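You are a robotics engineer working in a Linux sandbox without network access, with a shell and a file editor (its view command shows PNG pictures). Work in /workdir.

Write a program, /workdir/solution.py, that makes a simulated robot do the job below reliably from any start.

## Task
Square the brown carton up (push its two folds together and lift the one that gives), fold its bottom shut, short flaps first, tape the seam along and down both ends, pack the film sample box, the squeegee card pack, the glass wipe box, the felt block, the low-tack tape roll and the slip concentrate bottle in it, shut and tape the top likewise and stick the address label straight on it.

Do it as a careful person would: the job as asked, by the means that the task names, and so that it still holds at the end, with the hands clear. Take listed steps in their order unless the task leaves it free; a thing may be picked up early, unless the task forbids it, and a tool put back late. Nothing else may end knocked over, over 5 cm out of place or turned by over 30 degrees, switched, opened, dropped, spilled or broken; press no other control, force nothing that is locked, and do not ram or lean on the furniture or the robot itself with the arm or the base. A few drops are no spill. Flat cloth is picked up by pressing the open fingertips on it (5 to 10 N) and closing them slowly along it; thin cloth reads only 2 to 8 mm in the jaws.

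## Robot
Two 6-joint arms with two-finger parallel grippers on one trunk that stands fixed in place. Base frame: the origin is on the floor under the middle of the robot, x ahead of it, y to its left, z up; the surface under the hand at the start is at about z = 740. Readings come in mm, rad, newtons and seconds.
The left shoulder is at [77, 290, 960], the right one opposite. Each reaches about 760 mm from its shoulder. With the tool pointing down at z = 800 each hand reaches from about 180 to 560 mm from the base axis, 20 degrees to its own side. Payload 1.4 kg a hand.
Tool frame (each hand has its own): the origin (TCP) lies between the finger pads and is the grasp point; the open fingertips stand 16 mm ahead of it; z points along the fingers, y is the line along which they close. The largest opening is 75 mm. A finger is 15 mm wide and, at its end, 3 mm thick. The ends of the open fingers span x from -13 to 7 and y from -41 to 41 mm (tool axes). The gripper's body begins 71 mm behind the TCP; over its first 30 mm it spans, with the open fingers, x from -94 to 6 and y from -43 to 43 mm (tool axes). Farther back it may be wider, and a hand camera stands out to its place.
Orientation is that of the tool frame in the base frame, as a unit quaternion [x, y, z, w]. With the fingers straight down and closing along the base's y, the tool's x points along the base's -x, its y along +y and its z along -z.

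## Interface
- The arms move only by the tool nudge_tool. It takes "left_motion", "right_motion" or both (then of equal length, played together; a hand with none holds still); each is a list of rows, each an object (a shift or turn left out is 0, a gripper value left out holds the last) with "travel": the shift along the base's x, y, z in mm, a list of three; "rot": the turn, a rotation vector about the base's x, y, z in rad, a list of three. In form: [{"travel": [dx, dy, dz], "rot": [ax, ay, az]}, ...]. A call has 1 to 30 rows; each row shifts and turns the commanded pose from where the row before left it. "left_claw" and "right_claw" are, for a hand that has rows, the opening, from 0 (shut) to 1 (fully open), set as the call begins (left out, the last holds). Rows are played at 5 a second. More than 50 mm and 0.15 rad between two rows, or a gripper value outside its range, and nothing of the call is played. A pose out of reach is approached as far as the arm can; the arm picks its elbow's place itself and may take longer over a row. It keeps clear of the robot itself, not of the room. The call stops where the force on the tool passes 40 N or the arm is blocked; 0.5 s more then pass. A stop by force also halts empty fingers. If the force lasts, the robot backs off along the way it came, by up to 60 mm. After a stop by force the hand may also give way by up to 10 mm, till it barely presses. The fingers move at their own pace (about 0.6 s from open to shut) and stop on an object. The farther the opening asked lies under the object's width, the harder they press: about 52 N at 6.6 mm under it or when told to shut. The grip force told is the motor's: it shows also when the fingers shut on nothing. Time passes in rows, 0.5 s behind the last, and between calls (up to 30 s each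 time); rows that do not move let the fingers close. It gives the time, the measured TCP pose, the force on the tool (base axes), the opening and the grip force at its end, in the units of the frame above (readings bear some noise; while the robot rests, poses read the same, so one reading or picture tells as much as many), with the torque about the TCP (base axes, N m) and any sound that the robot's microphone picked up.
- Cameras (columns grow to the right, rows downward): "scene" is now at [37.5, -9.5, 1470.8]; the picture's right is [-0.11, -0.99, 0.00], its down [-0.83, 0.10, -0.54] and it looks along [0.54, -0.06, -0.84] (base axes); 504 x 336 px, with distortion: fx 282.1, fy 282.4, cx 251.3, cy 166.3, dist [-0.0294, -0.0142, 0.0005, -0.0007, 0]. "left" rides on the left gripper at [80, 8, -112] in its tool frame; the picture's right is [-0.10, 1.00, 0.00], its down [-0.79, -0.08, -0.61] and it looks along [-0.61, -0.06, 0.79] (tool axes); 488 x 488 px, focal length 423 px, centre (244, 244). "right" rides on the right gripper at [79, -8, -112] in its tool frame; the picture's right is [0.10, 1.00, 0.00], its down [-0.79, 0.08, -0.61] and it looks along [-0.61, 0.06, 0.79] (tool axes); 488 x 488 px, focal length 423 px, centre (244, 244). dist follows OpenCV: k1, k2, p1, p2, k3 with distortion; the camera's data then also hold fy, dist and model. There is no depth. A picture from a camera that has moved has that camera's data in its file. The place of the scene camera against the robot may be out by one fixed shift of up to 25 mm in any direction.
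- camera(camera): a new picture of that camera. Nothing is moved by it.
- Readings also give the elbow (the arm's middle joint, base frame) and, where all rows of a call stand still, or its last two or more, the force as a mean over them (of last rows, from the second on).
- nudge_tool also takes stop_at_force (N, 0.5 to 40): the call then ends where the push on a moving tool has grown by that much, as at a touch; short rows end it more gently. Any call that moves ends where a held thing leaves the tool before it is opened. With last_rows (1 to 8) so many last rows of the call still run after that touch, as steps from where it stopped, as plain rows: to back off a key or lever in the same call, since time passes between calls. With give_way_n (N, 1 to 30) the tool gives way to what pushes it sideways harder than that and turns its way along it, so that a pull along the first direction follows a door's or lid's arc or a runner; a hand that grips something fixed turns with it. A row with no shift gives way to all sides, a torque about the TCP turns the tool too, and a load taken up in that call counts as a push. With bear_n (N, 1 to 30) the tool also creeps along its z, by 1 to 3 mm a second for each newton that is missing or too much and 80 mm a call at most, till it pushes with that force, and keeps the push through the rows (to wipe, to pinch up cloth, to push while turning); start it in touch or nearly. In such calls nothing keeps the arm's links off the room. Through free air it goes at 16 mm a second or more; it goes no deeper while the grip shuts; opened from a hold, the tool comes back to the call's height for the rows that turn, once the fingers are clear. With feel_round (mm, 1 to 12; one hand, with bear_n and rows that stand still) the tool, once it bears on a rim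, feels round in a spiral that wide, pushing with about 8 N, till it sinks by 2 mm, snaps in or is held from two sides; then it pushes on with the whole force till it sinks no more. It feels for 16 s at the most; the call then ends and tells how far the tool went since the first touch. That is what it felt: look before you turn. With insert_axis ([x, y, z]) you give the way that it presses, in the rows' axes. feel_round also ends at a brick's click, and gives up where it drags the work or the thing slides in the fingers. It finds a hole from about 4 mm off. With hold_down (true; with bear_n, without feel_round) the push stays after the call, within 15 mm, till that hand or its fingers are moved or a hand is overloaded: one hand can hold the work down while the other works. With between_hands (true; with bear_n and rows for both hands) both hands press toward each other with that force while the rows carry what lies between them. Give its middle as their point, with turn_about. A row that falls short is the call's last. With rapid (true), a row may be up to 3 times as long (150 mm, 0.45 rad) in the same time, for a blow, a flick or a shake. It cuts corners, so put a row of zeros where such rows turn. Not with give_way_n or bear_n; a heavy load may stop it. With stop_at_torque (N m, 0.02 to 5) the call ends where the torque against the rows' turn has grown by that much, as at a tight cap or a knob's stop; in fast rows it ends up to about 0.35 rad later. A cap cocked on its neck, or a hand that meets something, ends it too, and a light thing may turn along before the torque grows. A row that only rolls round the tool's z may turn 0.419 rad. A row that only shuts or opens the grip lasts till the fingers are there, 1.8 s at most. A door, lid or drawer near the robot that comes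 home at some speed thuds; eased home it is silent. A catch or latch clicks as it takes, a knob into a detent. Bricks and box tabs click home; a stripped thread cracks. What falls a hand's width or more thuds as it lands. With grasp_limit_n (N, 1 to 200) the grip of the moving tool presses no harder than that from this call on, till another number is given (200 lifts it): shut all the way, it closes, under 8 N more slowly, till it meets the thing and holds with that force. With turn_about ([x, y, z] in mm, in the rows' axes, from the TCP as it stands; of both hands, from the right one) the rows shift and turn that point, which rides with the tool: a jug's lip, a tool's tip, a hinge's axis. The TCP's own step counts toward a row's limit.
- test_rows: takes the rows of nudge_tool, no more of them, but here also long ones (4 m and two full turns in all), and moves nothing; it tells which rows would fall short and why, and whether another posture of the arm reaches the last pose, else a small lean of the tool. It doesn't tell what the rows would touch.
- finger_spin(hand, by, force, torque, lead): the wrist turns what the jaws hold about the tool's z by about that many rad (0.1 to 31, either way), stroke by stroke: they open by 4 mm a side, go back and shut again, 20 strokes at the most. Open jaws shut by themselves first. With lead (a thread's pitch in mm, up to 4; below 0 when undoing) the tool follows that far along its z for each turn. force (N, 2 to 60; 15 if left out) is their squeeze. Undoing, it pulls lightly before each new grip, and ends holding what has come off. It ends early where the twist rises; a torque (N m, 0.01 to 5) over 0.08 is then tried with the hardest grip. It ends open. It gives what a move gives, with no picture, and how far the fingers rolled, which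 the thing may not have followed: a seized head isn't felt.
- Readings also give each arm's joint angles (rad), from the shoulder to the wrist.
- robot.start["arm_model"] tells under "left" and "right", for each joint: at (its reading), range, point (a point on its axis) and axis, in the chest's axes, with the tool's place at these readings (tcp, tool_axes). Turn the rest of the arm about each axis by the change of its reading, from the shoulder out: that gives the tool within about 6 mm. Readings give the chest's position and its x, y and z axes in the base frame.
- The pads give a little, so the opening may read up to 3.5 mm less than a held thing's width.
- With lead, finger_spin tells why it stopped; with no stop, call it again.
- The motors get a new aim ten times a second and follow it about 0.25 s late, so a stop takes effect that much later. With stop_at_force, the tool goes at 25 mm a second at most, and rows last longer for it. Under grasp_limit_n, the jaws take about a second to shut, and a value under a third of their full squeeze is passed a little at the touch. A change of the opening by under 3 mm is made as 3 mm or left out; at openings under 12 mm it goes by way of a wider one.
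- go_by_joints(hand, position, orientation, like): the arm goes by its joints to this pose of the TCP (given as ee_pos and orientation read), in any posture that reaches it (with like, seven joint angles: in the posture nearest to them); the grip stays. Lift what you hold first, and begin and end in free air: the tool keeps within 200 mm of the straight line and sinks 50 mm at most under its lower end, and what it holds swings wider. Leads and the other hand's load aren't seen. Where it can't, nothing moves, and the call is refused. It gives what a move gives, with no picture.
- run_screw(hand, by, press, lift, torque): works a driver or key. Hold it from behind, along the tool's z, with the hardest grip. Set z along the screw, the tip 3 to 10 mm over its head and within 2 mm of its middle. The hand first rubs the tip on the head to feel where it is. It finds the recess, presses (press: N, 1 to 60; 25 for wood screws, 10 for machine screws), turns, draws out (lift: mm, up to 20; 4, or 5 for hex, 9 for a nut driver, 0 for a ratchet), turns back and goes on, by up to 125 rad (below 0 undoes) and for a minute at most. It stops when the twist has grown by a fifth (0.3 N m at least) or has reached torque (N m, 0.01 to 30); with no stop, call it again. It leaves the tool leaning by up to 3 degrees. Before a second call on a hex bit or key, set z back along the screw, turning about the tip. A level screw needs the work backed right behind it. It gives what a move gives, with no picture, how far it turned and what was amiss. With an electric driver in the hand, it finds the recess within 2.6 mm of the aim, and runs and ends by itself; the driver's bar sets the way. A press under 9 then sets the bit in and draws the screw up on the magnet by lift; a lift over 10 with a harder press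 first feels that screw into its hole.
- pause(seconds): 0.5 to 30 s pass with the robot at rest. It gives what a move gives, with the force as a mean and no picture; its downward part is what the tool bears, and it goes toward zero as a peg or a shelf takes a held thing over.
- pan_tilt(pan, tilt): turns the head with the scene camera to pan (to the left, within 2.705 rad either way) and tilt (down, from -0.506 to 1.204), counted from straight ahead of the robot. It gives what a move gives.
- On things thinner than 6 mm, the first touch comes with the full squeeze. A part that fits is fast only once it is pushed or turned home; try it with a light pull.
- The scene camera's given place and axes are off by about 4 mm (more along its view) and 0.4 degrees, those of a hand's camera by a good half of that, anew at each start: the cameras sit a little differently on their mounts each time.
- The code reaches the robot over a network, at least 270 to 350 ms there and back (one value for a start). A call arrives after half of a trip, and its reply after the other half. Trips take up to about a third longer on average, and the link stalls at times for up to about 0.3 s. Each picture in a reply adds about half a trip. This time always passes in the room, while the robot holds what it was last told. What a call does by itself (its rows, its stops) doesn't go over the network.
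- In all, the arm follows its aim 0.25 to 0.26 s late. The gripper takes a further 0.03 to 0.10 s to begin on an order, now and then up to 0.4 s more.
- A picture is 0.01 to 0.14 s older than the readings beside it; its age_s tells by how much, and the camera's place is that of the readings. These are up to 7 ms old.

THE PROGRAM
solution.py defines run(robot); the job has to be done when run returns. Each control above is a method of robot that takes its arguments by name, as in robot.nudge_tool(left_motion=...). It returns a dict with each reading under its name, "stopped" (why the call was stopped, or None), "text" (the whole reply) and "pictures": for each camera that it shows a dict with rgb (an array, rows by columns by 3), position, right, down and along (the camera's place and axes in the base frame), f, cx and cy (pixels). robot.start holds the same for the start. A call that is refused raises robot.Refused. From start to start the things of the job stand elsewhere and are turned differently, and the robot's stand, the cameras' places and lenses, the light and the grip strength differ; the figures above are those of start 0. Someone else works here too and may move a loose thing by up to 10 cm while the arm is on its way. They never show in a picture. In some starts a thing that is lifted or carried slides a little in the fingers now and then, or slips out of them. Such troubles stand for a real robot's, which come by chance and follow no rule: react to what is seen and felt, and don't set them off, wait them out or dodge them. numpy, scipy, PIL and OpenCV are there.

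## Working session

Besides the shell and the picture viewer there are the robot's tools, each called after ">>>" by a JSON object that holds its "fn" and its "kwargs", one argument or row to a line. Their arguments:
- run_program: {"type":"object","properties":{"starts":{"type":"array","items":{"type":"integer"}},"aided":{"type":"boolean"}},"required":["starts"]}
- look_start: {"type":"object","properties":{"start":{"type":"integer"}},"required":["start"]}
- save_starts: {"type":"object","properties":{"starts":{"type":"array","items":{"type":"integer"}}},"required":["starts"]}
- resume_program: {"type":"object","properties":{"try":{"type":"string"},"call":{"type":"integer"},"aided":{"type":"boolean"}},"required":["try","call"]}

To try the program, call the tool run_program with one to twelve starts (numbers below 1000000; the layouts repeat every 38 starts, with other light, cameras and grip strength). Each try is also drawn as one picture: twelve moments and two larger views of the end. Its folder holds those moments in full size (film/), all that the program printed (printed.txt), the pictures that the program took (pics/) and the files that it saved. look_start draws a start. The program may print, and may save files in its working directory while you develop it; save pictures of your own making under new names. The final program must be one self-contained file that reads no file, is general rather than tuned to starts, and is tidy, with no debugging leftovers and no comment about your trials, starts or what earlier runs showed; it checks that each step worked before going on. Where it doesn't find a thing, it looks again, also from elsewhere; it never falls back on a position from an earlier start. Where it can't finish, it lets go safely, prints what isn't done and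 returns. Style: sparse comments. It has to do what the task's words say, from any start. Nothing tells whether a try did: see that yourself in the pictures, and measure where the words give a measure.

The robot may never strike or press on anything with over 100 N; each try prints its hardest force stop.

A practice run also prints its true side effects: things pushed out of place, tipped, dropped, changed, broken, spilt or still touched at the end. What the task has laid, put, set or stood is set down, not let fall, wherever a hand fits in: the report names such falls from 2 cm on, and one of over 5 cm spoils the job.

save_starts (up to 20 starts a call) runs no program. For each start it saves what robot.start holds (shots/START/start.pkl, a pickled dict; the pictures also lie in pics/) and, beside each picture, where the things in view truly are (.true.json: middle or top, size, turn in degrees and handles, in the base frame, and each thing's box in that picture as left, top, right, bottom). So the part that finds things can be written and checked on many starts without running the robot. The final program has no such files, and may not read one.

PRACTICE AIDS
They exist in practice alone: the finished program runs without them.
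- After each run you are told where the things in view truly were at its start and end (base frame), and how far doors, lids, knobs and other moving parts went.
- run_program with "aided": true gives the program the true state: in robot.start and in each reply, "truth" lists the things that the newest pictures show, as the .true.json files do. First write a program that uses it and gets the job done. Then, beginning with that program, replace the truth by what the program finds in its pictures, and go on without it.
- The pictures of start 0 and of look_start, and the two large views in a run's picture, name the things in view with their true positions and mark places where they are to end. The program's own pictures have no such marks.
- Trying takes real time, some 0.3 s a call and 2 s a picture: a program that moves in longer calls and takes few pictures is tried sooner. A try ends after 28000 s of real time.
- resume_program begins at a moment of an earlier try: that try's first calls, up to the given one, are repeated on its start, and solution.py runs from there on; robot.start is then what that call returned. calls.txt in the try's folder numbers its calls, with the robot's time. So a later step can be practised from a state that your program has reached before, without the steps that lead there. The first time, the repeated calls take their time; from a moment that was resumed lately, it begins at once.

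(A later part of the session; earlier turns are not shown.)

```bash
cd /workdir; sed -n 1,720p solution.py
```

```text
import collections
import contextlib
import functools
import itertools
import math
import re
import numpy as np
import cv2
from scipy import ndimage
from scipy.optimize import least_squares
from scipy.spatial.transform import Rotation

SIDES = ('left', 'right')
SIGN = {'left': 1.0, 'right': -1.0}
OTHER = {'left': 'right', 'right': 'left'}
TABLE = 740.0
EX, EY, EZ = np.eye(3)
rad, deg = math.radians, math.degrees


def vec(*a):
    return np.array(a, float)


def norm(v):
    return float(np.linalg.norm(v))


def unit(v):
    return np.asarray(v, float) / norm(v)


def cross(a, b):
    return np.take(a, (1, 2, 0), -1) * np.take(b, (2, 0, 1), -1) - np.take(a, (2, 0, 1), -1) * np.take(b, (1, 2, 0), -1)


def wrap(a, period=2 * math.pi):
    return (a + period / 2) % period - period / 2


def heading_of(v):
    return math.atan2(v[1], v[0])


def rot(axis, angle):
    return Rotation.from_rotvec(unit(axis) * angle).as_matrix()


def rotvec(R):
    return Rotation.from_matrix(R[:3, :3]).as_rotvec()


def pose(p=(0, 0, 0), R=np.eye(3)):
    T = np.eye(4)
    T[:3, :3], T[:3, 3] = R, p
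    return T


def inv(T):
    return pose(-T[:3, :3].T @ T[:3, 3], T[:3, :3].T)


def apply(T, p):
    return np.asarray(p, float) @ T[:3, :3].T + T[:3, 3]


def shifted(T, d):
    return pose(T[:3, 3] + d, T[:3, :3])


def turned(T, axis, angle, about=None):
    about = T[:3, 3] if about is None else about
    R = rot(axis, angle)
    return pose(about + R @ (T[:3, 3] - about), R @ T[:3, :3])


def blend(A, B, t):
    w = rotvec(B[:3, :3] @ A[:3, :3].T)
    return pose(A[:3, 3] + t * (B[:3, 3] - A[:3, 3]), Rotation.from_rotvec(w * t).as_matrix() @ A[:3, :3])


def facing(z, x):
    """Tool axes with the fingers along z and the camera side towards x."""
    z = unit(z)
    x = unit(np.asarray(x, float) - z * np.dot(x, z))
    return np.column_stack([x, cross(z, x), z])


# ---------------------------------------------------------------- arm kinematics

UPPER, FORE, FORE_BEND, WRIST, TOOL = 264.0, 252.2, 0.2402, 73.9, vec(44.0, 0.0, 166.4)
LOW = vec(-2.583, -1.535, 0.035, -1.535, 0.035, -2.059)
HIGH = vec(3.019, 2.059, 3.054, 1.535, 3.106, 2.059)


def foot(side):
    """The spot at the table's level about which an arm swings."""
    return vec(60, SIGN[side] * 300, TABLE)


def rating(option):
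    return option[0]


def arm_points(side, q):
    """Shoulder, elbow, the two wrist points and the tool pose for six joint angles."""
    s = SIGN[side]
    r = vec(math.cos(q[0]), -s * math.sin(q[0]), 0)
    t = cross(EZ, r)

    def along(a):
        return r * math.sin(a) + EZ * math.cos(a)
    shoulder = vec(60, s * 300, 960) + 20 * r
    elbow = shoulder + UPPER * along(q[1])
    wrist = elbow + FORE * along(q[1] + q[2] - FORE_BEND)
    a = q[1] + q[2] + q[3]
    palm = wrist + WRIST * along(a)
    yaw_axis = along(a - math.pi / 2)
    R = rot(yaw_axis, s * (q[4] - math.pi / 2)) @ np.column_stack([-yaw_axis, t, along(a)]) @ rot(EZ, -s * q[5])
    return shoulder, elbow, wrist, palm, pose(palm + R @ TOOL, R)


def solve_arm(side, T):
    """Joint angles for a tool pose and their least distance from a limit (negative: out of reach)."""
    s = SIGN[side]
    R = T[:3, :3]
    w = T[:3, 3] - R @ TOOL - vec(60, s * 300, 960)
    q0 = math.atan2(-s * w[1], w[0])
    r = vec(math.cos(q0), -s * math.sin(q0), 0)
    t = vec(-r[1], r[0], 0)
    z = R[:, 2]
    a = math.atan2(-(z @ r), -z[2]) + math.pi
    a = a - 2 * math.pi if a > 1.6 * math.pi else a
    q4 = math.pi / 2 + s * math.asin(np.clip(z @ t, -1, 1))
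    u, v = w @ r - 20 - WRIST * math.sin(a), w[2] - WRIST * math.cos(a)
    c = (u * u + v * v - UPPER ** 2 - FORE ** 2) / (2 * UPPER * FORE)
    bend = math.acos(np.clip(c, -1, 1))
    q1 = math.atan2(u, v) - math.atan2(FORE * math.sin(bend), UPPER + FORE * math.cos(bend))
    q2 = bend + FORE_BEND
    x0 = r * math.cos(a) - EZ * math.sin(a)
    q5 = -s * math.atan2(-(R[:, 1] @ x0), R[:, 0] @ x0)
    q = vec(q0, q1, q2, a - q1 - q2, q4, q5)
    margin = min((q - LOW).min(), (HIGH - q).min(), bend - 0.15 if c < 1 else 0.85 - c)
    return q, float(margin)


# ---------------------------------------------------------------- pictures

def sample(image, pixels):
    m = np.asarray(pixels, np.float32).reshape(-1, 1, 2)
    out = [cv2.remap(image, m[i:i + 30000], None, cv2.INTER_LINEAR, borderMode=cv2.BORDER_REPLICATE) for i in range(0, len(m), 30000)]
    return np.concatenate(out).reshape(np.shape(pixels)[:-1] + image.shape[2:])


def ramp(x, zero, one):
    return np.clip((x - zero) / (one - zero), 0, 1)


class View:
    """A picture with its camera's lens and pose (x right, y down, z along), and colours relative to the table's."""

    def __init__(self, picture):
        self.rgb = np.asarray(picture['rgb'], np.float32)
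        x, z = unit(picture['right']), unit(picture['along'])
        x = unit(x - z * (x @ z))
        self.pose = pose(picture['position'], np.column_stack([x, cross(z, x), z]))
        self.focal = vec(picture['f'], picture.get('fy', picture['f']))
        self.centre = vec(picture['cx'], picture['cy'])
        self.dist = np.asarray(picture.get('dist', np.zeros(5)), float)
        self.size = vec(self.rgb.shape[1], self.rgb.shape[0])
        self.open, self.worktop = np.ones((2, *self.rgb.shape[:2]), np.float32)
        self.balanced = (self.rgb + 2) / self.grey()
        self.hue, self.saturation, self.light = cv2.split(cv2.cvtColor(cv2.GaussianBlur(self.balanced, (0, 0), 0.7), cv2.COLOR_RGB2HSV))

    def grey(self):
        pixels = self.pixels()[::4, ::4].reshape(-1, 2)
        colours = cv2.blur(self.rgb, (3, 3))[::4, ::4].reshape(-1, 3) + 2
        plain = (colours.min(1) > 0.7 * colours.max(1)) & (colours.max(1) < 170)
        plain &= (abs(self.on_level(pixels, TABLE)[:, :2] - (520, 0)) < (330, 620)).all(1)
        return np.median(colours[plain], 0) if plain.sum() > 100 else np.full(3, 64, np.float32)

    def pixels(self):
        return np.stack(np.meshgrid(np.arange(self.size[0]), np.arange(self.size[1])), -1)

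    def coloured(self, hue, width, saturation):
        glare = ramp(cv2.blur(self.rgb, (3, 3)).max(-1), 235, 252)
        off = abs(wrap(self.hue - hue - 7 * glare * (hue < 60), 360)) - 7 * glare
        return ramp(off, 1.4 * width, width) * ramp(self.saturation * (1 + 0.3 * glare), 0.7 * saturation, saturation) * ramp(self.light, 0.25, 0.45)

    def white(self):
        return ramp(self.light, 1.45, 1.9) * ramp(self.saturation, 0.32, 0.22)

    def bend(self, u):
        k1, k2, p1, p2, k3 = self.dist
        x, y = u[..., 0], u[..., 1]
        r = np.minimum(x * x + y * y, 2.0)
        return np.stack([x * k + 2 * p1 * x * y + p2 * (r + 2 * x * x), y * k + p1 * (r + 2 * y * y) + 2 * p2 * x * y], -1)

    def project(self, points, camera=None):
        c = apply(inv(self.pose if camera is None else camera), points)
        return self.bend(c[..., :2] / np.maximum(c[..., 2:], 1.0)) * self.focal + self.centre

    def rays(self, pixels):
        d = (np.asarray(pixels, float) - self.centre) / self.focal
        u = d.copy()
        for _ in range(8 * self.dist.any()):
            u += d - self.bend(u)
        return np.concatenate([u, np.ones_like(u[..., :1])], -1) @ self.pose[:3, :3].T

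    def on_level(self, pixels, z):
        d = self.rays(pixels)
        return self.pose[:3, 3] + d * ((z - self.pose[2, 3]) / np.minimum(d[..., 2:], -1e-6))

    def inside(self, pixels, border=2):
        return ((pixels >= border) & (pixels <= self.size - 1 - border)).all(-1)

    def paint(self, clouds, grow=0):
        """Where in the picture the convex hulls of these sets of points lie."""
        mask = np.zeros(self.rgb.shape[:2], np.uint8)
        for points in clouds:
            ahead = points[(points - self.pose[:3, 3]) @ self.pose[:3, 2] > -25]
            if len(ahead):
                corners = np.round(8 * np.clip(self.project(ahead), -3000, 3000)).astype(np.int32)
                cv2.fillConvexPoly(mask, cv2.convexHull(corners), 1, shift=3)
        return cv2.dilate(mask, np.ones((2 * grow + 1,) * 2, np.uint8)).astype(np.float32)

    def hide_balls(self, centres, radii):
        depth = apply(inv(self.pose), centres)[:, 2]
        for c, z, r, p in zip(centres, depth, radii, self.project(centres)):
            if z > r + 20 and self.inside(p, -150):
                slant = norm(c - self.pose[:3, 3]) / z
                cv2.circle(self.open, tuple(int(a) for a in p), int(r * slant * self.focal[0] / z + 1), 0, -1)


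# ---------------------------------------------------------------- matching shapes to pictures

class Prism:
    """A convex solid: a counter-clockwise polygon drawn out along the z of its frame."""

    def __init__(self, T, polygon, low, high):
        self.pose, self.polygon, self.levels = T, np.asarray(polygon, float), (low, high)

    def corners(self):
        return apply(self.pose, [(x, y, z) for z in self.levels for x, y in self.polygon])

    def planes(self):
        side = np.roll(self.polygon, -1, 0) - self.polygon
        normals = np.r_[np.c_[side[:, 1], -side[:, 0], 0 * side[:, 0]] / np.linalg.norm(side, axis=1)[:, None], [-EZ, EZ]] @ self.pose[:3, :3].T
        return normals, (normals * self.corners()[[*range(len(side)), 0, -1]]).sum(1)

    def edges(self):
        """Two corners and two faces for each edge."""
        n = len(self.polygon)
        return [edge for i in range(n) for edge in ((i, (i + 1) % n, i, n), (n + i, n + (i + 1) % n, i, n + 1), (i, n + i, (i - 1) % n, i))]


def cuboid(T, half):
    return Prism(T, half[:2] * np.array([(-1, -1), (1, -1), (1, 1), (-1, 1)]), -half[2], half[2])


def drum(T, radius, low, high):
    a = np.arange(20) * math.pi / 10
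    return Prism(T, 1.008 * radius * np.c_[np.cos(a), np.sin(a)], low, high)


class Groove:
    """A dark line on a surface."""

    def __init__(self, T, a, b):
        self.ends = apply(T, [a, b])

    def corners(self):
        return self.ends


def corners_of(prisms):
    return [p.corners() for p in prisms]


def cast(origin, rays, prisms):
    """For each ray how far along it the first solid is met, and the normal there."""
    best, normal = np.full(len(rays), np.inf), np.zeros((len(rays), 3))
    for prism in prisms:
        normals, offsets = prism.planes()
        rate = rays @ normals.T
        t = (offsets - normals @ origin) / np.where(abs(rate) < 1e-9, 1e-9, rate)
        enter = np.where(rate < 0, t, -np.inf)
        hit = (enter.max(1) < np.minimum(np.where(rate >= 0, t, np.inf).min(1), best)) & (enter.max(1) > 0)
        best[hit], normal[hit] = enter.max(1)[hit], normals[enter.argmax(1)[hit]]
    return best, normal


OUTLINE, INNER, GROOVE = range(3)


class Marks:
    """Points along the edges of a shape that a view should show, as blends of the shape's corners."""

    def __init__(self, view, parts, spacing=4.0):
        eye, corners, rows, start = view.pose[:3, 3], np.concatenate(corners_of(parts)), [], 0
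        pixels, prisms = view.project(corners), [part for part in parts if isinstance(part, Prism)]
        for prism in prisms:
            normals, offsets = prism.planes()
            front, own = normals @ eye > offsets, pixels[start:start + 2 * len(prism.polygon)]
            width = np.min([np.ptp(prism.polygon, axis=0).min(), np.ptp(prism.levels)]) * view.focal[0] / norm(corners[start] - eye)
            for a, b, f, g in prism.edges():
                if front[f] != front[g] or front[f] and normals[f] @ normals[g] < 0.7 and width > 4:
                    n = min(int(norm(own[a] - own[b]) / spacing + 0.7), 150)
                    rows += [(start + a, start + b, (i + 0.5) / n, 0, *own.mean(0)) for i in range(n)]
            start += len(own)
        for a in range(start, len(corners), 2):
            n = min(int(norm(pixels[a] - pixels[a + 1]) / spacing), 150)
            rows += [(a, a + 1, (i + 0.5) / n, 1, 0, 0) for i in range(n)]
        rows = np.array(rows).reshape(-1, 6)
        self.ends, self.share = rows[:, :2].astype(int), rows[:, 2:3]
        points = self.points(corners)
        here = view.project(points)
        along = view.project(points + 0.01 * (corners[self.ends[:, 1]] - corners[self.ends[:, 0]])) - here
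        across = along[:, ::-1] * (1, -1) / (np.linalg.norm(along, axis=1)[:, None] + 1e-9)
        across *= np.where((across * (here - rows[:, 4:])).sum(1) < 0, -1, 1)[:, None]
        depth = apply(inv(view.pose), points)[:, 2]
        seen = (cast(eye, points - eye, prisms)[0] > 1 - 2.5 / np.maximum(depth, 1)) & view.inside(here, -40) & (depth > 30)
        (near, facet), (far, beyond) = (cast(eye, view.rays(here + k * across), prisms) for k in (-2.0, 2.0))
        flush = ((facet * beyond).sum(1) > 0.97) & (abs(np.minimum(far, 1e4) - depth) < 0.025 * depth)
        self.kind = np.where(rows[:, 3] > 0, GROOVE, np.where(np.isinf(far), OUTLINE, INNER))
        keep = seen & (~flush | (self.kind == GROOVE))
        self.ends, self.share, self.kind, self.here, self.across = self.ends[keep], self.share[keep], self.kind[keep], here[keep], across[keep]

    def points(self, corners):
        return corners[self.ends[:, 0]] * (1 - self.share) + corners[self.ends[:, 1]] * self.share

    def offsets(self, pixels):
        return ((pixels - self.here) * self.across).sum(1)

    def read(self, view, own, reach):
        """Evidence for an edge at steps across each mark; own tells where the picture has the thing's colours."""
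        step = max(0.5, reach / 30)
        self.steps = np.arange(-reach - 4, reach + 4.01, step)
        line = self.here[:, None] + self.steps[:, None] * self.across[:, None]
        side = 1.2 * self.across[:, None, ::-1] * (1, -1)
        colour = sum(sample(view.balanced, line + k * side) for k in (-1, 0, 1)) / 3
        mine, k = sample(own.astype(np.float32), line), max(1, round(2.5 / step))
        within, without = np.roll(mine, k, 1), np.roll(mine, -k, 1)
        level = ndimage.maximum_filter1d(colour.max(-1), 2 * k + 1, 1) + 0.5
        slope = np.linalg.norm(ndimage.gaussian_filter1d(colour, max(0.7 / step, 0.7), 1, order=1), axis=-1) / step / level
        dip = ndimage.gaussian_filter1d(colour[..., 0], max(1.6 / step, 1), 1, order=2) / step ** 2 / level
        evidence = np.choose(self.kind[:, None], [slope * within * (1 - 0.8 * without) / 0.05, slope * np.maximum(within, without) / 0.035,
                                                  np.maximum(dip, 0) * np.minimum(np.roll(mine, 2 * k, 1), np.roll(mine, -2 * k, 1)) / 0.004])
        self.clear = ndimage.minimum_filter1d(sample(view.open, line) * view.inside(line, 1), 2 * k + 1, 1)
        peak = evidence / (ndimage.maximum_filter1d(evidence, 2 * k + 1, 1) + 1e-6)
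        self.evidence = np.minimum(evidence, 1.0) ** 2 * peak ** 6 * self.clear * step

    def match(self, offsets, spread):
        """Where across each mark the edge is likeliest to be, and how sure that is."""
        nearness = np.exp(-0.5 * ((self.steps - offsets[:, None]) / spread) ** 2)
< truncated lines 357-373 >
...urn x, 0.0, np.diag(spread ** 2)
        marks.read(view, own, 3.5 * blur)
        offsets, J = slopes(lambda y: marks.offsets(view.project(marks.points(np.concatenate(corners_of(shape(y)))))), x, 1e-3 * spread)
        for width in blur * vec(1.3, 1.3, 1, 1, 0.8, 0.8, 0.7):
            target, sure, clear = marks.match(offsets, width)
            weight = sure * np.where(marks.kind == INNER, 0.5, 1.0) / (0.5 + 0.4 * width) ** 2
            normal = (J.T * weight) @ J + np.diag(spread ** -2)
            change = np.linalg.solve(normal, (J.T * weight) @ (target - offsets) + (guess - x) / spread ** 2)
            x, offsets = x + change, offsets + J @ change
        outer = (marks.kind == OUTLINE) * clear
        share = float((np.minimum(sure / 0.75, 1) * outer).sum() / (outer.sum() + 3))
    return x, share, np.linalg.inv(normal)


def support(view, own, parts):
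    """How many more of a shape's edges the picture shows than not."""
    marks = Marks(view, parts, 3.0)
    marks.read(view, own, 3)
    _, sure, clear = marks.match(np.zeros(len(marks.kind)), 1.3)
    return float(((sure - np.where(marks.kind == OUTLINE, 0.45, 0.25)) * clear).sum())


def cover(view, own, prisms):
    """The share of a shape's outline that has its colours."""
    mask = view.paint(corners_of(prisms)) * view.open
    return float((mask * own).sum() / (mask.sum() + 5))


def search(view, own, shape, guesses, reach):
    """Slide each guess (x, y, ...) by up to reach mm to where its outline covers its colours best; the best come first."""
    gain, found = np.minimum((2 * own - 1) * view.open, view.worktop).astype(np.float32), []
    for guess in guesses:
        x = np.array(guess, float)
        for span in (reach, min(reach, 12.0)):
            clouds = corners_of(shape(x))
            middle = np.concatenate(clouds).mean(0)
            J = (view.project(middle + np.eye(3)[:2]) - view.project(middle)).T
            left, top, wide, high = cv2.boundingRect(view.paint(clouds).astype(np.uint8))
            if not wide:
                break
            k = int(min(span * abs(J).max(), 200)) + 1
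            window = np.pad(gain, k)[top:top + high + 2 * k, left:left + wide + 2 * k]
            scores = cv2.matchTemplate(window, view.paint(clouds)[top:top + high, left:left + wide], cv2.TM_CCORR)
            scores -= 1e-3 * np.hypot(*np.mgrid[-k:k + 1, -k:k + 1])
            x[:2] = view.on_level(view.project(middle) + cv2.minMaxLoc(scores)[3] - k, middle[2])[:2] - middle[:2] + x[:2]
        found.append(((view.paint(corners_of(shape(x))) * gain).sum(), x))
    return [x for _, x in sorted(found, key=lambda a: -a[0])]


# ---------------------------------------------------------------- keeping clear

BODY = [(pose((-30, 0, 700)), vec(200, 410, 170)), (pose((0, 0, 1200)), vec(45, 45, 400))] + [(pose((70, y, 940)), vec(58, 58, 80)) for y in (300, -300)]
REACH = vec(450, 450, 350, 220, 190, 110)


def block(T, low, high):
    """A solid box given by two corners in the frame T."""
    low, high = np.asarray(low, float), np.asarray(high, float)
    return T @ pose((low + high) / 2), abs(high - low) / 2


def beads(solids, size):
    """Balls that fill the solids: rows of x, y, z, radius."""
    out = []
    for T, half in solids:
        n = np.maximum(1, np.round(2 * half / size)).astype(int)
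        cells = np.stack(np.meshgrid(*[(2 * np.arange(k) + 1) / k - 1 for k in n]), -1).reshape(-1, 3) * half
        out += [np.c_[apply(T, cells), np.full(len(cells), 0.8 * norm(half / n))]]
    return np.concatenate(out)


def placed(T, balls):
    return np.c_[apply(T, balls[:, :3]), balls[:, 3]]


def hand_balls(side, opening, fingers=True):
    w, c = opening / 2, 8 * SIGN[side]
    balls = [(-44, 0, -135, 32), (-44, 0, -105, 33), (5, c, -122, 11), (30, c, -120, 11), (55, c, -118, 11), (86, c, -118, 19)]
    for s in (-1, 1):
        balls += [(x, 24 * s, -72, 25) for x in (-72, -44, -16)] + [(x, s * (w + 12), -52, 17) for x in (-72, -40, -8)]
        balls += [(-8, s * (w + 6), -27, 15), (-32, s * (w + 4), -31, 11), (-6, s * (w + 1), -6, 10), (0, s * w, 10, 6)] * fingers
    return np.array(balls, float)


def arm_balls(side, Q, tool):
    """Centres and radii of the balls that stand for an arm, for many postures at once."""
    s = SIGN[side]
    q = np.atleast_2d(Q).T[..., None]
    r = np.cos(q[0]) * EX - s * np.sin(q[0]) * EY
    t = s * np.sin(q[0]) * EX + np.cos(q[0]) * EY

    def along(a):
        return r * np.sin(a) + EZ * np.cos(a)
    shoulder = vec(60, s * 300, 960) + 20 * r
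    elbow = shoulder + UPPER * along(q[1])
    knee = elbow + 60 * along(q[1] + q[2] - math.pi / 2)
    wrist = elbow + FORE * along(q[1] + q[2] - FORE_BEND)
    a, yaw, roll = q[1] + q[2] + q[3], s * (q[4] - math.pi / 2), -s * q[5]
    link, back = along(a), along(a - math.pi / 2)
    palm = wrist + WRIST * link
    across, z = t * np.cos(yaw) - link * np.sin(yaw), link * np.cos(yaw) + t * np.sin(yaw)
    axes = np.stack([across * np.sin(roll) - back * np.cos(roll), across * np.cos(roll) + back * np.sin(roll), z], 1)
    links = [(shoulder + (elbow - shoulder) * k, 42) for k in (0.5, 0.75)] + [(elbow, 48), (knee, 42)]
    links += [(knee + (wrist - knee) * k, 33) for k in (0.2, 0.4, 0.6, 0.8, 1)]
    links += [((wrist + palm) / 2, 33), (palm, 35), (palm + 45 * back, 32), (palm + 72 * back, 33)]
    centres = np.concatenate([np.stack([p for p, _ in links], 1), palm[:, None] + (tool[:, :3] + TOOL) @ axes], 1)
    return centres, np.r_[[k for _, k in links], tool[:, 3]]


def distances(points, solids):
    """Distance of each point from the nearest solid (negative inside)."""
    best = np.full(points.shape[:-1], 1e3)
    for T, half in solids:
        d = abs((points - T[:3, 3]) @ T[:3, :3]) - half
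        best = np.minimum(best, np.sqrt((np.maximum(d, 0) ** 2).sum(-1)) + np.minimum(d.max(-1), 0))
    return best


def gaps_to(solids, balls, frames):
    """How far some balls stay from each of the solids when placed by each of the frames."""
    centres = balls[:, :3] @ frames[:, :3, :3].transpose(0, 2, 1) + frames[:, None, :3, 3]
    return np.array([(distances(centres, [solid]) - balls[:, 3]).min(1) for solid in solids]).reshape(len(solids), len(frames))


def ball_gaps(first, second):
    (a, ra), (b, rb) = first, second
    d = (a * a).sum(-1)[:, :, None] + (b * b).sum(-1)[:, None] - 2 * a @ b.transpose(0, 2, 1)
    return (np.sqrt(np.maximum(d, 0)) - ra[:, None] - rb).min((1, 2))


def line(a, b, step=18.0):
    return np.linspace(a, b, 2 + int(norm((b - a) * REACH) / step))


def find_way(start, goal, free):
    """Joint-space corners of a path from start to goal on which free() holds, or None."""
    def joins(a, b):
        return free(line(a, b)).all()
    if joins(start, goal):
        return [start, goal]
    rng = np.random.default_rng(1)
    trees = [([start], [-1]), ([goal], [-1])]

    def grow(tree, target):
        nodes, parents = tree
        k = int(np.argmin((((np.array(nodes) - target) * REACH) ** 2).sum(1)))
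        steps = line(nodes[k], target)[:40]
        good = int(np.argmin(np.r_[free(steps), False])) - 1
        if good < 1:
            return False
        for i in [*range(6, good, 6), good]:
            nodes.append(steps[i])
            parents.append(k)
            k = len(nodes) - 1
        return np.allclose(nodes[-1], target)

    def branch(tree):
        k, out = len(tree[0]) - 1, []
        while k >= 0:
            out.append(tree[0][k])
            k = tree[1][k]
        return out
    for n in range(900):
        spread = 0.3 + n / 400
        target = start + (goal - start) * rng.random() + rng.normal(size=6) * spread
        size = len(trees[n % 2][0])
        grow(trees[n % 2], np.clip(target, LOW + 0.1, HIGH - 0.1))
        if len(trees[n % 2][0]) > size and grow(trees[1 - n % 2], trees[n % 2][0][-1]):
            path = branch(trees[0])[::-1] + branch(trees[1])[1:]
            break
    else:
        return None
    for _ in range(60):
        if len(path) < 3:
            break
        i, j = sorted(rng.choice(len(path) - 1, 2, replace=False))
        a, b = (path[k] + (path[k + 1] - path[k]) * rng.random() for k in (i, j))
        if joins(a, b):
            path = path[:i + 1] + [a, b] + path[j + 1:]
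    k = 0
    while k + 2 < len(path):
        if joins(path[k], path[k + 2]):
            del path[k + 1]
        else:
            k += 1
    return path


# ---------------------------------------------------------------- motion

class Trouble(Exception):
    pass


class Slip(Trouble):
    """A thing has left the fingers, so the step at hand cannot go on."""


TIP = vec(0, 0, 16)
STIFFNESS = vec(80, 80, 80, 10, 10, 10)
LAG = np.radians([0.25, 0.6, 0.55, 0.35, 0.5, 0.4])
PLAY = np.radians([0.16, 0.04, 0.02, 0.04, 0.04, 0.05])
FLEX = np.radians([0.0, -0.05, -0.03, -0.66, -0.95, -0.1])
# An arm's errors: joint zeros, extra flex of four joints, the shift and turn of its foot, and those of its camera.
SKEW_USUAL = np.r_[np.radians([0, 0.3, -0.15]), np.zeros(9), -1.7, 0, rad(-0.88), np.zeros(7)]
SKEW_SPREAD = np.r_[np.radians([0.4, 0.4, 0.35, 2.6, 1.3, 2.4, 0.015, 0.04, 0.15, 0.2]),
                    8, 2.5, 2, np.radians([0.2, 0.35, 0.25]), 1.6, 1.3, 4.5, np.radians([0.15, 0.1, 0.15])]


def small(x):
    return pose(x[:3], Rotation.from_rotvec(x[3:6]).as_matrix())


def twist(T):
    return np.r_[T[:3, 3], rotvec(T)]


def joint_axes(side, q):
    s = SIGN[side]
    shoulder, elbow, wrist, palm, T = arm_points(side, q)
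    t = vec(s * math.sin(q[0]), math.cos(q[0]), 0)
    axes = np.array([-s * EZ, t, t, t, s * unit(cross(palm - wrist, t)), -s * T[:3, 2]])
    return np.array([vec(60, s * 300, 960), shoulder, elbow, wrist, palm, palm]), axes, T


def torques(side, q, point, force):
    """Joint torques (N m) made by a force at a point."""
    origins, axes, _ = joint_axes(side, q)
    return (cross(point - origins, force) * axes).sum(1) / 1000


def own_weight(side, q):
    shoulder, elbow, wrist, palm, T = arm_points(side, q)
    origins, axes, _ = joint_axes(side, q)
    total = np.zeros(6)
    for count, mass, point in ((2, 1.2, (shoulder + elbow) / 2), (3, 1.0, (elbow + wrist) / 2), (4, 0.45, wrist),
                               (5, 0.4, palm), (6, 0.7, apply(T, (-38, 0, -95)))):
        total[:count] += (cross(point - origins, -9.81e-3 * mass * EZ) * axes).sum(1)[:count]
    return total


class Arm:
    """One arm: what it was told, and how its true pose differs from its readings."""

    def __init__(self, side, reading):
        self.side = side
        self.skew = SKEW_USUAL
        self.sent = reading
        self.way = np.zeros(6)
        self.trim = np.zeros(6)
        self.load = (0.0, np.zeros(3))
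        self.press, self.contact = np.zeros(3), TIP
        self.opening, self.holds, self.taken = 75.0, np.zeros((0, 4)), None
        self.aim = self.true(reading)

    def grasp(self, weight, centre, holds, opening):
        """Note a thing as held, with the pose and opening at which it can be set down again."""
        self.load, self.holds, self.taken = (weight, centre), holds, (self.aim, opening)

    def release(self):
        self.load, self.holds, self.taken = (0.0, np.zeros(3)), np.zeros((0, 4)), None

    def balls(self, Q, opening=None, skip=()):
        hand = hand_balls(self.side, self.opening if opening is None else opening, 'fingers' not in skip)
        return arm_balls(self.side, Q, hand if 'load' in skip else np.r_[hand, self.holds])

    def carried(self, q):
        """Joint torques from the thing in the hand and from the push that is asked for."""
        weight, centre = self.load
        if not weight and not self.press.any():
            return np.zeros(6)
        T = arm_points(self.side, q)[4]
        return torques(self.side, q, apply(T, centre), -weight * EZ) + torques(self.side, q, apply(T, self.contact), -self.press)

    def bent(self, q, skew, way):
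        flex = FLEX + np.r_[0, skew[6:10], 0]
        return skew[:6] - flex * (own_weight(self.side, q) + self.carried(q)) - PLAY * way

    def mount(self, skew):
        foot = pose((60, SIGN[self.side] * 300, 960))
        return foot @ small(skew[10:16]) @ inv(foot)

    def true(self, reading, skew=None, way=None):
        skew, way = self.skew if skew is None else skew, self.way if way is None else way
        q = solve_arm(self.side, reading)[0]
        bent = arm_points(self.side, q + self.bent(q, skew, way))[4]
        return self.mount(skew) @ bent @ inv(arm_points(self.side, q)[4]) @ reading

    def joints(self, T):
        """Motor angles that bring the tool truly to T, and their distance from the limits."""
        q, margin = solve_arm(self.side, inv(self.mount(self.skew)) @ T)
        reach = min(q[2] - FORE_BEND - 0.15, margin if q[2] <= FORE_BEND + 1e-6 else 9)
        q = q - self.bent(q, self.skew, self.way)
        return q, float(min((q - LOW).min(), (HIGH - q).min(), reach))

    def reached(self, q):
        return self.true(arm_points(self.side, q)[4])

    def order(self, T, press):
        """The pose to command next, with friction and load allowed for."""
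        step = self.joints(T)[0] - self.joints(self.aim)[0]
        self.way = np.clip(self.way + step / rad(0.15), -1, 1)
        self.trim = self.trim * np.exp(-abs(step) / 0.12)
        self.aim, self.press = T, press
        q = self.joints(T)[0]
        lead = np.clip(self.carried(q) / STIFFNESS, -0.43, 0.43)
        if press.any():
            lead *= min(1, 112 / (1 + norm(arm_points(self.side, q - lead)[4][:3, 3] - arm_points(self.side, q)[4][:3, 3])))
        q = q + LAG * self.way + self.trim - lead
        self.sent = arm_points(self.side, np.clip(q, LOW + 0.012, HIGH - 0.012))[4]
        return self.sent


class Bot:
    """Both arms, moved in true base coordinates."""

    def __init__(self, robot):
        self.robot = robot
        self.last = robot.start
        self.arm = {h: Arm(h, self.reading(h)) for h in SIDES}
        self.solids, self.shroud = {}, []
        self.heard, self.most_rows = '', 26

    def reading(self, h):
        return pose(self.last[h + '_ee_pos'], Rotation.from_quat(self.last[h + '_orientation']).as_matrix())

    def at(self, h):
        return self.arm[h].true(self.reading(h))

    def aim(self, h):
        return self.arm[h].aim

    def width(self, h):
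        return self.last[h + '_width']

    def error(self, h):
        return self.at(h)[:3, 3] - self.aim(h)[:3, 3]

    def push(self, h):
        """The outer force on the tool, from how far the joints stand off their aims."""
        arm = self.arm[h]
        q = solve_arm(h, self.reading(h))[0]
        off = (q - solve_arm(h, arm.sent)[0] + LAG * arm.way) * STIFFNESS - arm.carried(q)
        point = apply(self.at(h), arm.contact)
        J = np.column_stack([torques(h, q, point, e) for e in np.eye(3)])
        noise = LAG * STIFFNESS
        return np.linalg.lstsq(J / noise[:, None], off / noise, rcond=None)[0] - arm.press
```

```bash
cd /workdir; sed -n 720,1130p solution.py
```

```text
    def move(self, left=None, right=None, speed=180.0, spin=0.6, claw=None, rest=0, press=None, least=1, **options):
        """Play lists of poses, both hands in step, with a push for the end or for each pose; returns why it stopped early, or None."""
        paths = {h: [p] if isinstance(p, np.ndarray) else list(p) for h, p in zip(SIDES, (left, right)) if p is not None}
        for h in [*(claw or {}), *(press or {})]:
            paths.setdefault(h, [self.aim(h)])
        tracks, marks = {h: [self.aim(h)] for h in paths}, [0]
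        for k in range(max(len(p) for p in paths.values())):
            ends = {h: (tracks[h][-1], p[min(k, len(p) - 1)]) for h, p in paths.items()}
            n = max(max(norm(b[:3, 3] - a[:3, 3]) / speed, norm(rotvec(b @ inv(a))) / spin) for a, b in ends.values())
            n = max(1, math.ceil(5 * n - 1e-6), least)
            marks.append(marks[-1] + n)
            for h, (a, b) in ends.items():
                tracks[h] += [blend(a, b, (i + 1) / n) for i in range(n)]
        for h, t in tracks.items():
            t += [t[-1]] * rest
            worst = min((self.arm[h].joints(T) for T in t), key=lambda a: a[1])
        count = marks[-1] + rest
        chunk = math.ceil(count / math.ceil(count / self.most_rows))
        for h in tracks:
            pushes = np.vstack([self.arm[h].press, (press or {}).get(h, self.arm[h].press)])
            knots = marks if len(pushes) == len(marks) else [0, marks[-1]]
            tracks[h] = list(zip(tracks[h], np.column_stack([np.interp(range(count + 1), knots, part) for part in pushes.T])))
        for i in range(0, count, chunk):
            stop = self.play({h: t[i:i + chunk + 1] for h, t in tracks.items()}, claw or {}, options)
            if stop:
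                return stop
        return None

    def play(self, tracks, claw, options):
        orders = {h: [self.arm[h].sent] + [self.arm[h].order(*step) for step in t[1:]] for h, t in tracks.items()}
        options = {'grasp_limit_n': 200, **options} if claw else options
        while len(next(iter(orders.values()))) > 1:
            fine = {h: o[:1] for h, o in orders.items()}
            for k in range(len(next(iter(orders.values()))) - 1):
                n = max(max(norm(o[k + 1][:3, 3] - o[k][:3, 3]) / 49.5, norm(rotvec(o[k + 1] @ inv(o[k]))) / 0.149) for o in orders.values())
                n = max(1, math.ceil(n))
                for h, o in orders.items():
                    fine[h] += [blend(o[k], o[k + 1], (i + 1) / n) for i in range(n)]
            call = {h + '_motion': [{'travel': (B[:3, 3] - A[:3, 3]).tolist(), 'rot': rotvec(B @ inv(A)).tolist()}
                                    for A, B in zip(o[:30], o[1:31])] for h, o in fine.items()}
            call.update({h + '_claw': float(np.clip(w / 75.0, 0, 1)) for h, w in claw.items()})
            try:
                self.last = self.robot.nudge_tool(**call, **options)
            except self.robot.Refused as why:
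                self.pause(0.5)
                self.last = {**self.last, 'stopped': 'refused: %s' % why}
            for h, w in claw.items():
                self.arm[h].opening = max(w, min(self.width(h), self.arm[h].opening))
            self.heard += ' '.join(re.findall(r'heard: ([^\n]*)', self.last['text']))
            stop = self.last['stopped'] or ('out of reach' if 'out of reach' in self.last['text'] else None)
            if not stop and any(norm(self.push(h)) > 18 + norm(self.last[h + '_contact_force']) for h in SIDES):
                stop = 'the push gave way'
            if not stop:
                orders = {h: o[30:] for h, o in fine.items()}
            elif 'left the tool' in stop:
                lost = [h for h in tracks if self.arm[h].taken and OTHER[h] + ' hand' not in stop]
                if lost:
                    self.arm[lost[0]].release()
                    for h in tracks:
                        self.resync(h)
                    raise Slip('a thing slipped out of the %s hand' % lost[0])
                row = int(re.search(r'row (\d+)', stop)[1])
                orders = {h: [self.reading(h)] + o[min(row, len(o) - 1):] for h, o in fine.items()}
            else:
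                for h in SIDES if re.search('blocked|gave way', stop) else tracks:
                    self.resync(h)
                return stop
        return None

    def pause(self, seconds):
        self.last = self.robot.pause(seconds=seconds)

    def resync(self, h):
        arm = self.arm[h]
        arm.sent, arm.way, arm.trim, arm.press = self.reading(h), np.zeros(6), np.zeros(6), np.zeros(3)
        arm.aim = self.at(h)

    def rebase(self, h):
        """In free air: if the hand is not where it was sent, take its orders to have been those that led to where it is."""
        arm = self.arm[h]
        if norm(self.error(h)) > 6:
            arm.aim, arm.trim = self.at(h), np.zeros(6)
            arm.order(arm.aim, np.zeros(3))

    def settle(self, *hands, within=1.5, tries=3):
        """In free air: trim the orders till the hands are where they were sent."""
        for _ in range(tries):
            off = [h for h in hands if norm(self.error(h)) > within]
            if not off:
                break
            for h in off:
                arm = self.arm[h]
                arm.trim = np.clip(arm.trim + 0.8 * (arm.joints(arm.aim)[0] - solve_arm(h, self.reading(h))[0]), -0.15, 0.15)
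            self.move(**{h: self.aim(h) for h in off})

    def posture(self, h, T=None):
        return solve_arm(h, self.aim(h) if T is None else T)[0]

    def gaps(self, h, Q, skip=(), other=None, opening=None, instead=None):
        """Least distance of an arm from the room and from the other arm, for each posture."""
        mine = centres, radii = self.arm[h].balls(Q, opening, skip)
        solids = [s for name, group in {**self.solids, **(instead or {})}.items() if name not in skip for s in group]
        gap = (distances(centres, solids) - radii).min(1)
        gap = np.minimum(gap, (distances(centres[:, 2:], BODY) - radii[2:]).min(1) - 5)
        gap = np.minimum(gap, ball_gaps((centres[:, :2], radii[:2]), (centres[:, 9:], radii[9:])))
        if 'table' not in skip:
            gap = np.minimum(gap, (centres[..., 2] - radii).min(1) - TABLE)
        if 'arm' not in skip:
            gap = np.minimum(gap, ball_gaps(mine, self.arm[OTHER[h]].balls(self.posture(OTHER[h]) if other is None else other)) - 5)
        return gap

    def merit(self, h, poses, enough=25.0, **how):
        """How well an arm can take these poses, in mm of clearance; negative where it cannot."""
        solved = [self.arm[h].joints(T) for T in poses]
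        slack = min(m for _, m in solved) - 0.03
        if slack < 0:
            return 100 * slack - 100
        return min(float(self.gaps(h, np.array([self.posture(h, T) for T in poses]), **how).min()), 200 * slack, enough)

    def reachable(self, h, T):
        """The pose drawn towards the arm's foot as far as is needed to reach it."""
        poses = [shifted(T, k * unit(foot(h) - T[:3, 3]) * (1, 1, 0)) for k in range(0, 140, 10)]
        return next((U for U in poses if self.arm[h].joints(U)[1] > 0.03), T)

    def travel(self, left=None, right=None, claw=None, speed=240.0):
        """Go to poses through free air, round whatever is known to stand in the way."""
        goals = {h: T for h, T in zip(SIDES, (left, right)) if T is not None}
        claw = claw or {}
        for h in goals:
            if self.arm[h].joints(self.aim(h))[1] < -0.01:
                self.arm[h].aim = self.at(h)
        ends = {h: (self.posture(h), self.posture(h, T)) for h, T in goals.items()}

        def test(h, other, clear):
            opening = max(self.arm[h].opening, claw.get(h, 0))

            def room(Q):
                centres, radii = self.arm[h].balls(Q, opening)
                return np.array([self.gaps(h, Q, other=other, opening=opening), (distances(centres, self.shroud) - radii).min(1) + 15])
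            (a, b), need = ends[h], room(np.array(ends[h])).T[..., None] - 1
            limit = min(0.12, *[(np.minimum(q - LOW, HIGH - q)).min() - 1e-3 for q in ends[h]])

            def free(Q):
                least = np.minimum(*[k + 0.2 * np.linalg.norm((Q - q) * REACH, axis=1) for k, q in zip(need, (a, b))])
                inside = (np.minimum(Q - LOW, HIGH - Q).min(1) > limit) & (Q[:, 2] > min(0.5, a[2], b[2]) - 1e-3)
                return inside & (room(Q) > np.minimum(clear, least)).all(0)
            return free
        for clear, order in itertools.product((28, 10, 0), itertools.permutations(goals)):
            ways, other = {}, None
            for h in order:
                blocked = self.gaps(h, ends[h][1], skip=[*self.solids, 'table'], other=other)[0] < -3
                ways[h] = None if blocked else find_way(*ends[h], test(h, other, clear))
                other = ends[h][1]
            if all(ways.values()):
                break
        else:
            raise Trouble('no free way for the %s arm' % ' and '.join(goals))
        paths = {h: self.rows_along(h, ways[h], goals[h], speed) for h in order}
        moves = [{h: path} for h, path in paths.items()]
        if len(paths) == 2:
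            n = max(map(len, paths.values()))
            both = {h: p + p[-1:] * (n - len(p)) for h, p in paths.items()}
            gaps = ball_gaps(*[self.arm[h].balls(np.array([self.posture(h, T) for T in p])) for h, p in both.items()])
            if gaps.min() > min(50.0, gaps[0] - 1, gaps[-1] - 1):
                moves = [both]
        for move in moves:
            stop = self.move(**move, claw={h: w for h, w in claw.items() if h in move}, speed=245, spin=0.745)
            if stop:
                raise Trouble('an arm was stopped on its way: ' + stop)

    def rows_along(self, h, way, goal, speed):
        """Poses a row apart along a joint-space path, easing off at its corners."""
        poses = []
        for a, b in zip(way, way[1:]):
            Ts = [arm_points(h, q)[4] for q in np.linspace(a, b, 9)]
            n = 8 * max(max(norm(B[:3, 3] - A[:3, 3]), 300 * norm(rotvec(B @ inv(A)))) for A, B in zip(Ts, Ts[1:])) / (0.17 * speed)
            steps = np.linspace(0, 1, math.ceil(n + 1e-6) + 1)[1:]
            poses += [arm_points(h, a + (b - a) * t)[4] for t in steps]
        return poses[:-1] + [goal]


# ---------------------------------------------------------------- the things

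LENGTH, WIDTH, FLAP, BOARD = 220.0, 150.0, 75.5, 3.5
RIM = {'front': 50.5, 'back': 50.5, 'left': 46.8, 'right': 46.8}
END = {'top': 1.0, 'bottom': -1.0}
SHORT, LONG = ('left', 'right'), ('front', 'back')


def wall_frames(B, shear):
    """For each wall its inner face's frame (x along it, y outward, z to the top) and its length."""
    across = vec(-math.cos(shear), math.sin(shear), 0)
    out = {}
    for name, middle, along, size in (('front', across * WIDTH / 2, EX, LENGTH), ('back', -across * WIDTH / 2, -EX, LENGTH),
                                      ('left', -EX * LENGTH / 2, across, WIDTH), ('right', EX * LENGTH / 2, -across, WIDTH)):
        out[name] = B @ pose(middle, np.column_stack([along, cross(EZ, along), EZ])), size
    return out


def flap_frame(W, wall, end, angle):
    """A flap's frame at its crease: y outward, z to its free edge."""
    return W @ pose((0, 0, END[end] * RIM[wall]), rot(EY, 0 if end == 'top' else math.pi) @ rot(EX, angle))


class Carton:
    """Where the carton is (x to its right wall, z to its top), how square, and how its flaps stand."""

    def __init__(self, B, shear):
        self.pose, self.shear = B, shear
        self.flaps = {(wall, end): 0.0 for wall in RIM for end in END}

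    def crease(self, wall, end, angle=0.0):
        return flap_frame(wall_frames(self.pose, self.shear)[wall][0], wall, end, angle)

    def flap(self, wall, end):
        half = LENGTH / 2 - 1.5 if wall in LONG else WIDTH / 2 - 3
        return block(self.crease(wall, end, self.flaps[wall, end]), (-half, 0, 0), (half, BOARD, FLAP))

    def solids(self, but=()):
        walls = [block(W, (-size / 2, 0, -RIM[wall]), (size / 2, BOARD, RIM[wall]))
                 for wall, (W, size) in wall_frames(self.pose, self.shear).items()]
        return walls + [self.flap(*key) for key in self.flaps if key not in but]

    def prisms(self):
        return [cuboid(*solid) for solid in self.solids()]

    def moved(self, B, shear=None, flaps=()):
        other = Carton(B, self.shear if shear is None else shear)
        other.flaps = {**self.flaps, **dict(flaps)}
        return other

    def settled(self):
        """The carton as it would rest on the table."""
        corners = np.concatenate(corners_of(self.prisms()))
        return self.moved(shifted(self.pose, (TABLE - corners[:, 2].min()) * EZ))


FLAT_SHEAR = rad(2.2)
LYING = np.column_stack([EX, -EZ, EY])


def lying(x, y, yaw, shear=FLAT_SHEAR):
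    return Carton(pose((x, y, TABLE + BOARD + WIDTH / 2 * math.sin(shear)), rot(EZ, yaw) @ LYING), shear)


def flat_carton(B):
    """The flat carton with the creases and slots of its upper side."""
    box = Carton(B, FLAT_SHEAR)
    walls = wall_frames(B, FLAT_SHEAR)
    lines = [Groove(walls[w][0], (5 - walls[w][1] / 2, BOARD, s * RIM[w]), (walls[w][1] / 2 - 5, BOARD, s * RIM[w])) for w in ('left', 'back') for s in (1, -1)]
    lines += [Groove(walls['back'][0], (LENGTH / 2 + dx, BOARD, low), (LENGTH / 2 + dx, BOARD, high)) for dx, low, high in ((0.7, 56, 118), (0.7, -56, -118), (0, -42, 42))]
    return box.prisms() + lines


def level(x, y, yaw, z=TABLE):
    return pose((x, y, z), rot(EZ, yaw))


def place_of(T):
    return vec(T[0, 3], T[1, 3], heading_of(T[:3, 0]))


# ---------------------------------------------------------------- folding

RIDGES = np.array([(-44, 12, -46), (-44, -12, -46), (4, 17, -46), (4, -17, -46)], float)


def pointed(point, R, contact=TIP):
    return pose(np.asarray(point, float) - R @ contact, R)


def leaning(heading, lean, roll=0.0):
    """Tool axes with the fingers leant from straight down towards a heading; the camera is on top at no roll."""
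    d = vec(math.cos(heading), math.sin(heading), 0)
    return facing(d * math.sin(lean) - EZ * math.cos(lean), d * math.cos(lean) + EZ * math.sin(lean)) @ rot(EZ, roll)


def sole_path(C, heading, roll, angles):
    """Poses that bear down on a flap's free edge with a flank of the shut fingers; heading 0 is tips inward."""
    toes = math.copysign(1, math.cos(heading))
    R = leaning(heading - math.pi / 2, rad(55), roll)
    ridges = RIDGES @ R.T
    rise = np.arctan2(ridges[:, 2], toes * ridges[:, 1])
    ridge = unit(RIDGES[np.argmin(rise)])
    reach = abs(math.cos(rise.min())) / max(abs((R @ ridge)[1]), 0.5)
    for angle in angles:
        slope = rad(np.interp(angle, (0, 15, 35), (16, 10, 0)))
        want = -toes * slope + rad(np.interp(angle, (65, 95), (0, 13 * (toes > 0))))
        contact = TIP + ridge * 26 * reach + vec(5 * np.sign(ridge[0]), 3 * np.sign(ridge[1]), -2)
        T = pointed(rot(EX, rad(angle)) @ (0, BOARD, FLAP), rot(EX, toes * (want - rise.min())) @ R, contact)
        yield C @ T, contact, C[:3, :3] @ (0, -math.tan(slope), -1)


class Folding:
    def choose(self, options, what, least=0.0):
        """The best of (score, ...) options; one that was tried before yields to others that are nearly as good."""
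        def name(option):
            return (what, *[a for a in option[1:] if isinstance(a, (int, str))])
        options = list(options)
        best = max((o for o in options if o[0] >= least - 5 * min(self.attempt, 3)), key=lambda o: o[0] - 4 * self.tried[name(o)], default=None)
        if best is None:
            raise Trouble('found no way to ' + what)
        self.tried[name(best)] += 1
        return best[1:]

    def aside(self, h):
        return pose((210, SIGN[h] * 470, 1010), facing((0.25, 0, -1), -EX))

    def alone(self, h, T, **how):
        """Bring one hand to T with the other out of its way."""
        b, o = self.bot, OTHER[h]
        near = b.gaps(h, b.posture(h, T), skip=[*b.solids, 'table'])[0] < 90
        b.travel(**{h: T}, **({o: self.aside(o)} if near else {}), **how)

    def together(self, **how):
        try:
            self.bot.travel(**how)
        except Slip:
            raise
        except Trouble:
            self.bot.travel(left=self.aside('left'))
            self.bot.travel(**how)

    def pinches(self, end, spot):
        """Ways to pinch the upper flap at one end of the lying carton and to stand it on or near a spot."""
        b, box = self.bot, self.box
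        wall = max(LONG, key=lambda w: box.crease(w, end)[2, 3])

        def pinch(tilt, slant, along, side):
            return box.crease(wall, end, -tilt) @ pose((along, BOARD / 2, 55), facing((math.sin(slant), 0, -math.cos(slant)), side * EX))

        def way(start, goal):
            inward = -(goal @ inv(box.pose) @ box.crease(wall, end))[:3, 1]
            A, B = shifted(start, 45 * EZ), shifted(goal, 30 * EZ + 25 * inward)
            return [shifted(blend(A, B, t), 45 * math.sin(math.pi * t) * EZ) for t in np.linspace(0, 1, 9)] + [shifted(goal, 12 * EZ + 18 * inward)]
        offsets = np.array([(0, 0, 0), (0, 0, -0.14), (-20, 0, 0), (15, -15, -0.14), (-45, -10, 0), (-70, -40, -0.1)])
        goals = [(0.25 * norm(d * (1, 1, 150)), standing(*(spot + d + (0, 0, half)), end)) for d in offsets for half in (0, math.pi)]
        goals = [(cost, goal.pose) for cost, goal in goals if norm(rotvec(goal.pose @ inv(box.pose))) < 2.1 and self.standing_room(goal, 75) > -20]
        for h, tilt, slant, along, side in itertools.product(SIDES, (15, 25), range(-60, 61, 15), (-40, 0, 40), (1, -1)):
            grip, held = pinch(rad(tilt), rad(slant), along, side), inv(box.pose) @ pinch(0, rad(slant), along, side)
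            ends = [(cost, goal) for cost, goal in goals if solve_arm(h, goal @ held)[1] > 0]
            if not ends or solve_arm(h, grip)[1] < 0:
                continue
            room = min(b.merit(h, [grip], skip=['carton', 'arm']), b.merit(h, [grip @ pose((0, 0, -55))], opening=60, skip=['arm']))
            for cost, goal in ends if room > 0 else []:
                path = [T @ held for T in way(grip @ inv(held), goal)]
                score = min(room, b.merit(h, path + [goal @ held @ pose((0, 0, -40))], skip=['carton', 'arm']))
                yield score - 0.1 * (tilt - 15) - 0.03 * abs(along) - cost, h, tilt, slant, along, grip, held, path, goal

    def stand_up(self, end, spot):
        b, box = self.bot, self.box
        h, tilt, _, _, grip, held, path, goal = self.choose(self.pinches(end, spot), 'stand the carton up', -20)
        arm = b.arm[h]
        astride = shifted(grip, -0.9 * tilt * EZ)
        self.alone(h, astride @ pose((0, 0, -55)), claw={h: 60})
        if self.stirred():
            return
        b.settle(h)
        b.move(**{h: astride}, speed=60)
        b.move(**{h: grip}, claw={h: 0}, least=3, rest=3)
        if not 0.5 < b.width(h) < 8:
            b.move(claw={h: 60}, rest=2)
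            b.move(**{h: astride @ pose((0, 0, -55))})
            raise Trouble('the flap is not in the fingers')
        arm.grasp(1.0, inv(held)[:3, 3], arm.holds, 60)
        b.move(**{h: path[:-1]}, speed=110, spin=0.45, rest=2)
        b.move(**{h: [path[-1], shifted(goal, -4 * EZ) @ held]}, speed=35)
        arm.release()
        b.move(claw={h: 30}, rest=2)
        b.move(**{h: [goal @ held @ pose((0, 0, -40)), shifted(goal @ held @ pose((0, 0, -50)), 15 * EZ)]}, speed=70)
        self.resurvey([box.moved(goal), box.moved(box.pose)])

    def soles(self, wall, end, hands, shifts):
        """Ways to fold a flap inward, each with its score."""
        b, box = self.bot, self.box
        angles = np.linspace(deg(box.flaps[wall, end]), 86, 10)
        rest = {'carton': box.solids(but=[(wall, end)] + [(w, end) for w in RIM if box.flaps[w, end] > rad(30 if wall in LONG else 70)])}
        for h, shift, heading, roll in itertools.product(hands, shifts, (0, 20, -20, 180, 160, 200), range(-90, 91, 30)):
            C = shifted(box.crease(wall, end), shift * self.seam(end)[:3, 0])
            steps = list(sole_path(C, rad(heading), rad(roll), angles))
            sweep = [shifted(steps[0][0], 30 * EZ)] + [T for T, _, _ in steps[::3]]
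            score = b.merit(h, sweep, skip=['arm'], opening=0, instead=rest)
            yield score - 10 * abs(math.sin(rad(heading))) - 0.04 * (abs(roll) + abs(shift)), h, shift, heading, roll, sweep, steps

    def pins(self, wall, end, beside):
        """Ways to hold a flap down with the left fingertips while the one on the wall beside is folded."""
        b, box = self.bot, self.box
        C, leftward = box.crease(wall, end), self.seam(end)[:3, 0]
        away = np.sign(C[:3, 0] @ (leftward if wall in LONG else C[:3, 3] - box.crease(beside, end)[:3, 3]))
        rest = {'carton': box.solids(but=[(wall, end)])}
        angles = np.linspace(min(box.flaps[wall, end], rad(85)), math.pi / 2, 3)
        for out, veer, lean, roll in itertools.product((65, 85) if wall in LONG else (20, 32), (0, 20, -20), (15, 30, 45, 55), (180, 135, 225, 90, -90)):
            R = leaning(heading_of(-leftward) + rad(veer), rad(lean), rad(roll))
            poses = [pointed(apply(box.crease(wall, end, a), (away * out, BOARD, 50)), R) for a in angles]
            poses = [shifted(poses[0], z * EZ) for z in (60, 15)] + poses
            yield b.merit('left', poses[::2], skip=['arm', 'fingers'], opening=0, instead=rest) - 0.03 * lean, out, veer, lean, roll, poses

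    def pairs(self, soles, pins, besides=()):
        """Ways to fold a flap with the right hand while the left one, also clear of some poses besides, pins another."""
        b = self.bot
        soles, pins = (sorted(options, key=lambda o: -o[0])[:n] for options, n in ((soles, 20), (pins, 50)))
        down, up = (b.arm['left'].balls(np.array([b.posture('left', o[-1][k]) for o in pins]), 0) for k in (-1, 0))
        for score, _, *way, sweep, steps in soles:
            right = [b.arm['right'].balls(b.posture('right', T), 0) for T in [*sweep, *besides]]
            room = np.min([ball_gaps(down, r) for r in right] + [ball_gaps(up, right[-1 if besides else 0])], 0) - 8
            for (own, *how, poses), gap in zip(pins, room):
                yield min(score, own, gap) + 0.1 * min(own, gap, 25), *way, *how, sweep, steps, poses

    def pin(self, poses, force):
        b = self.bot
```

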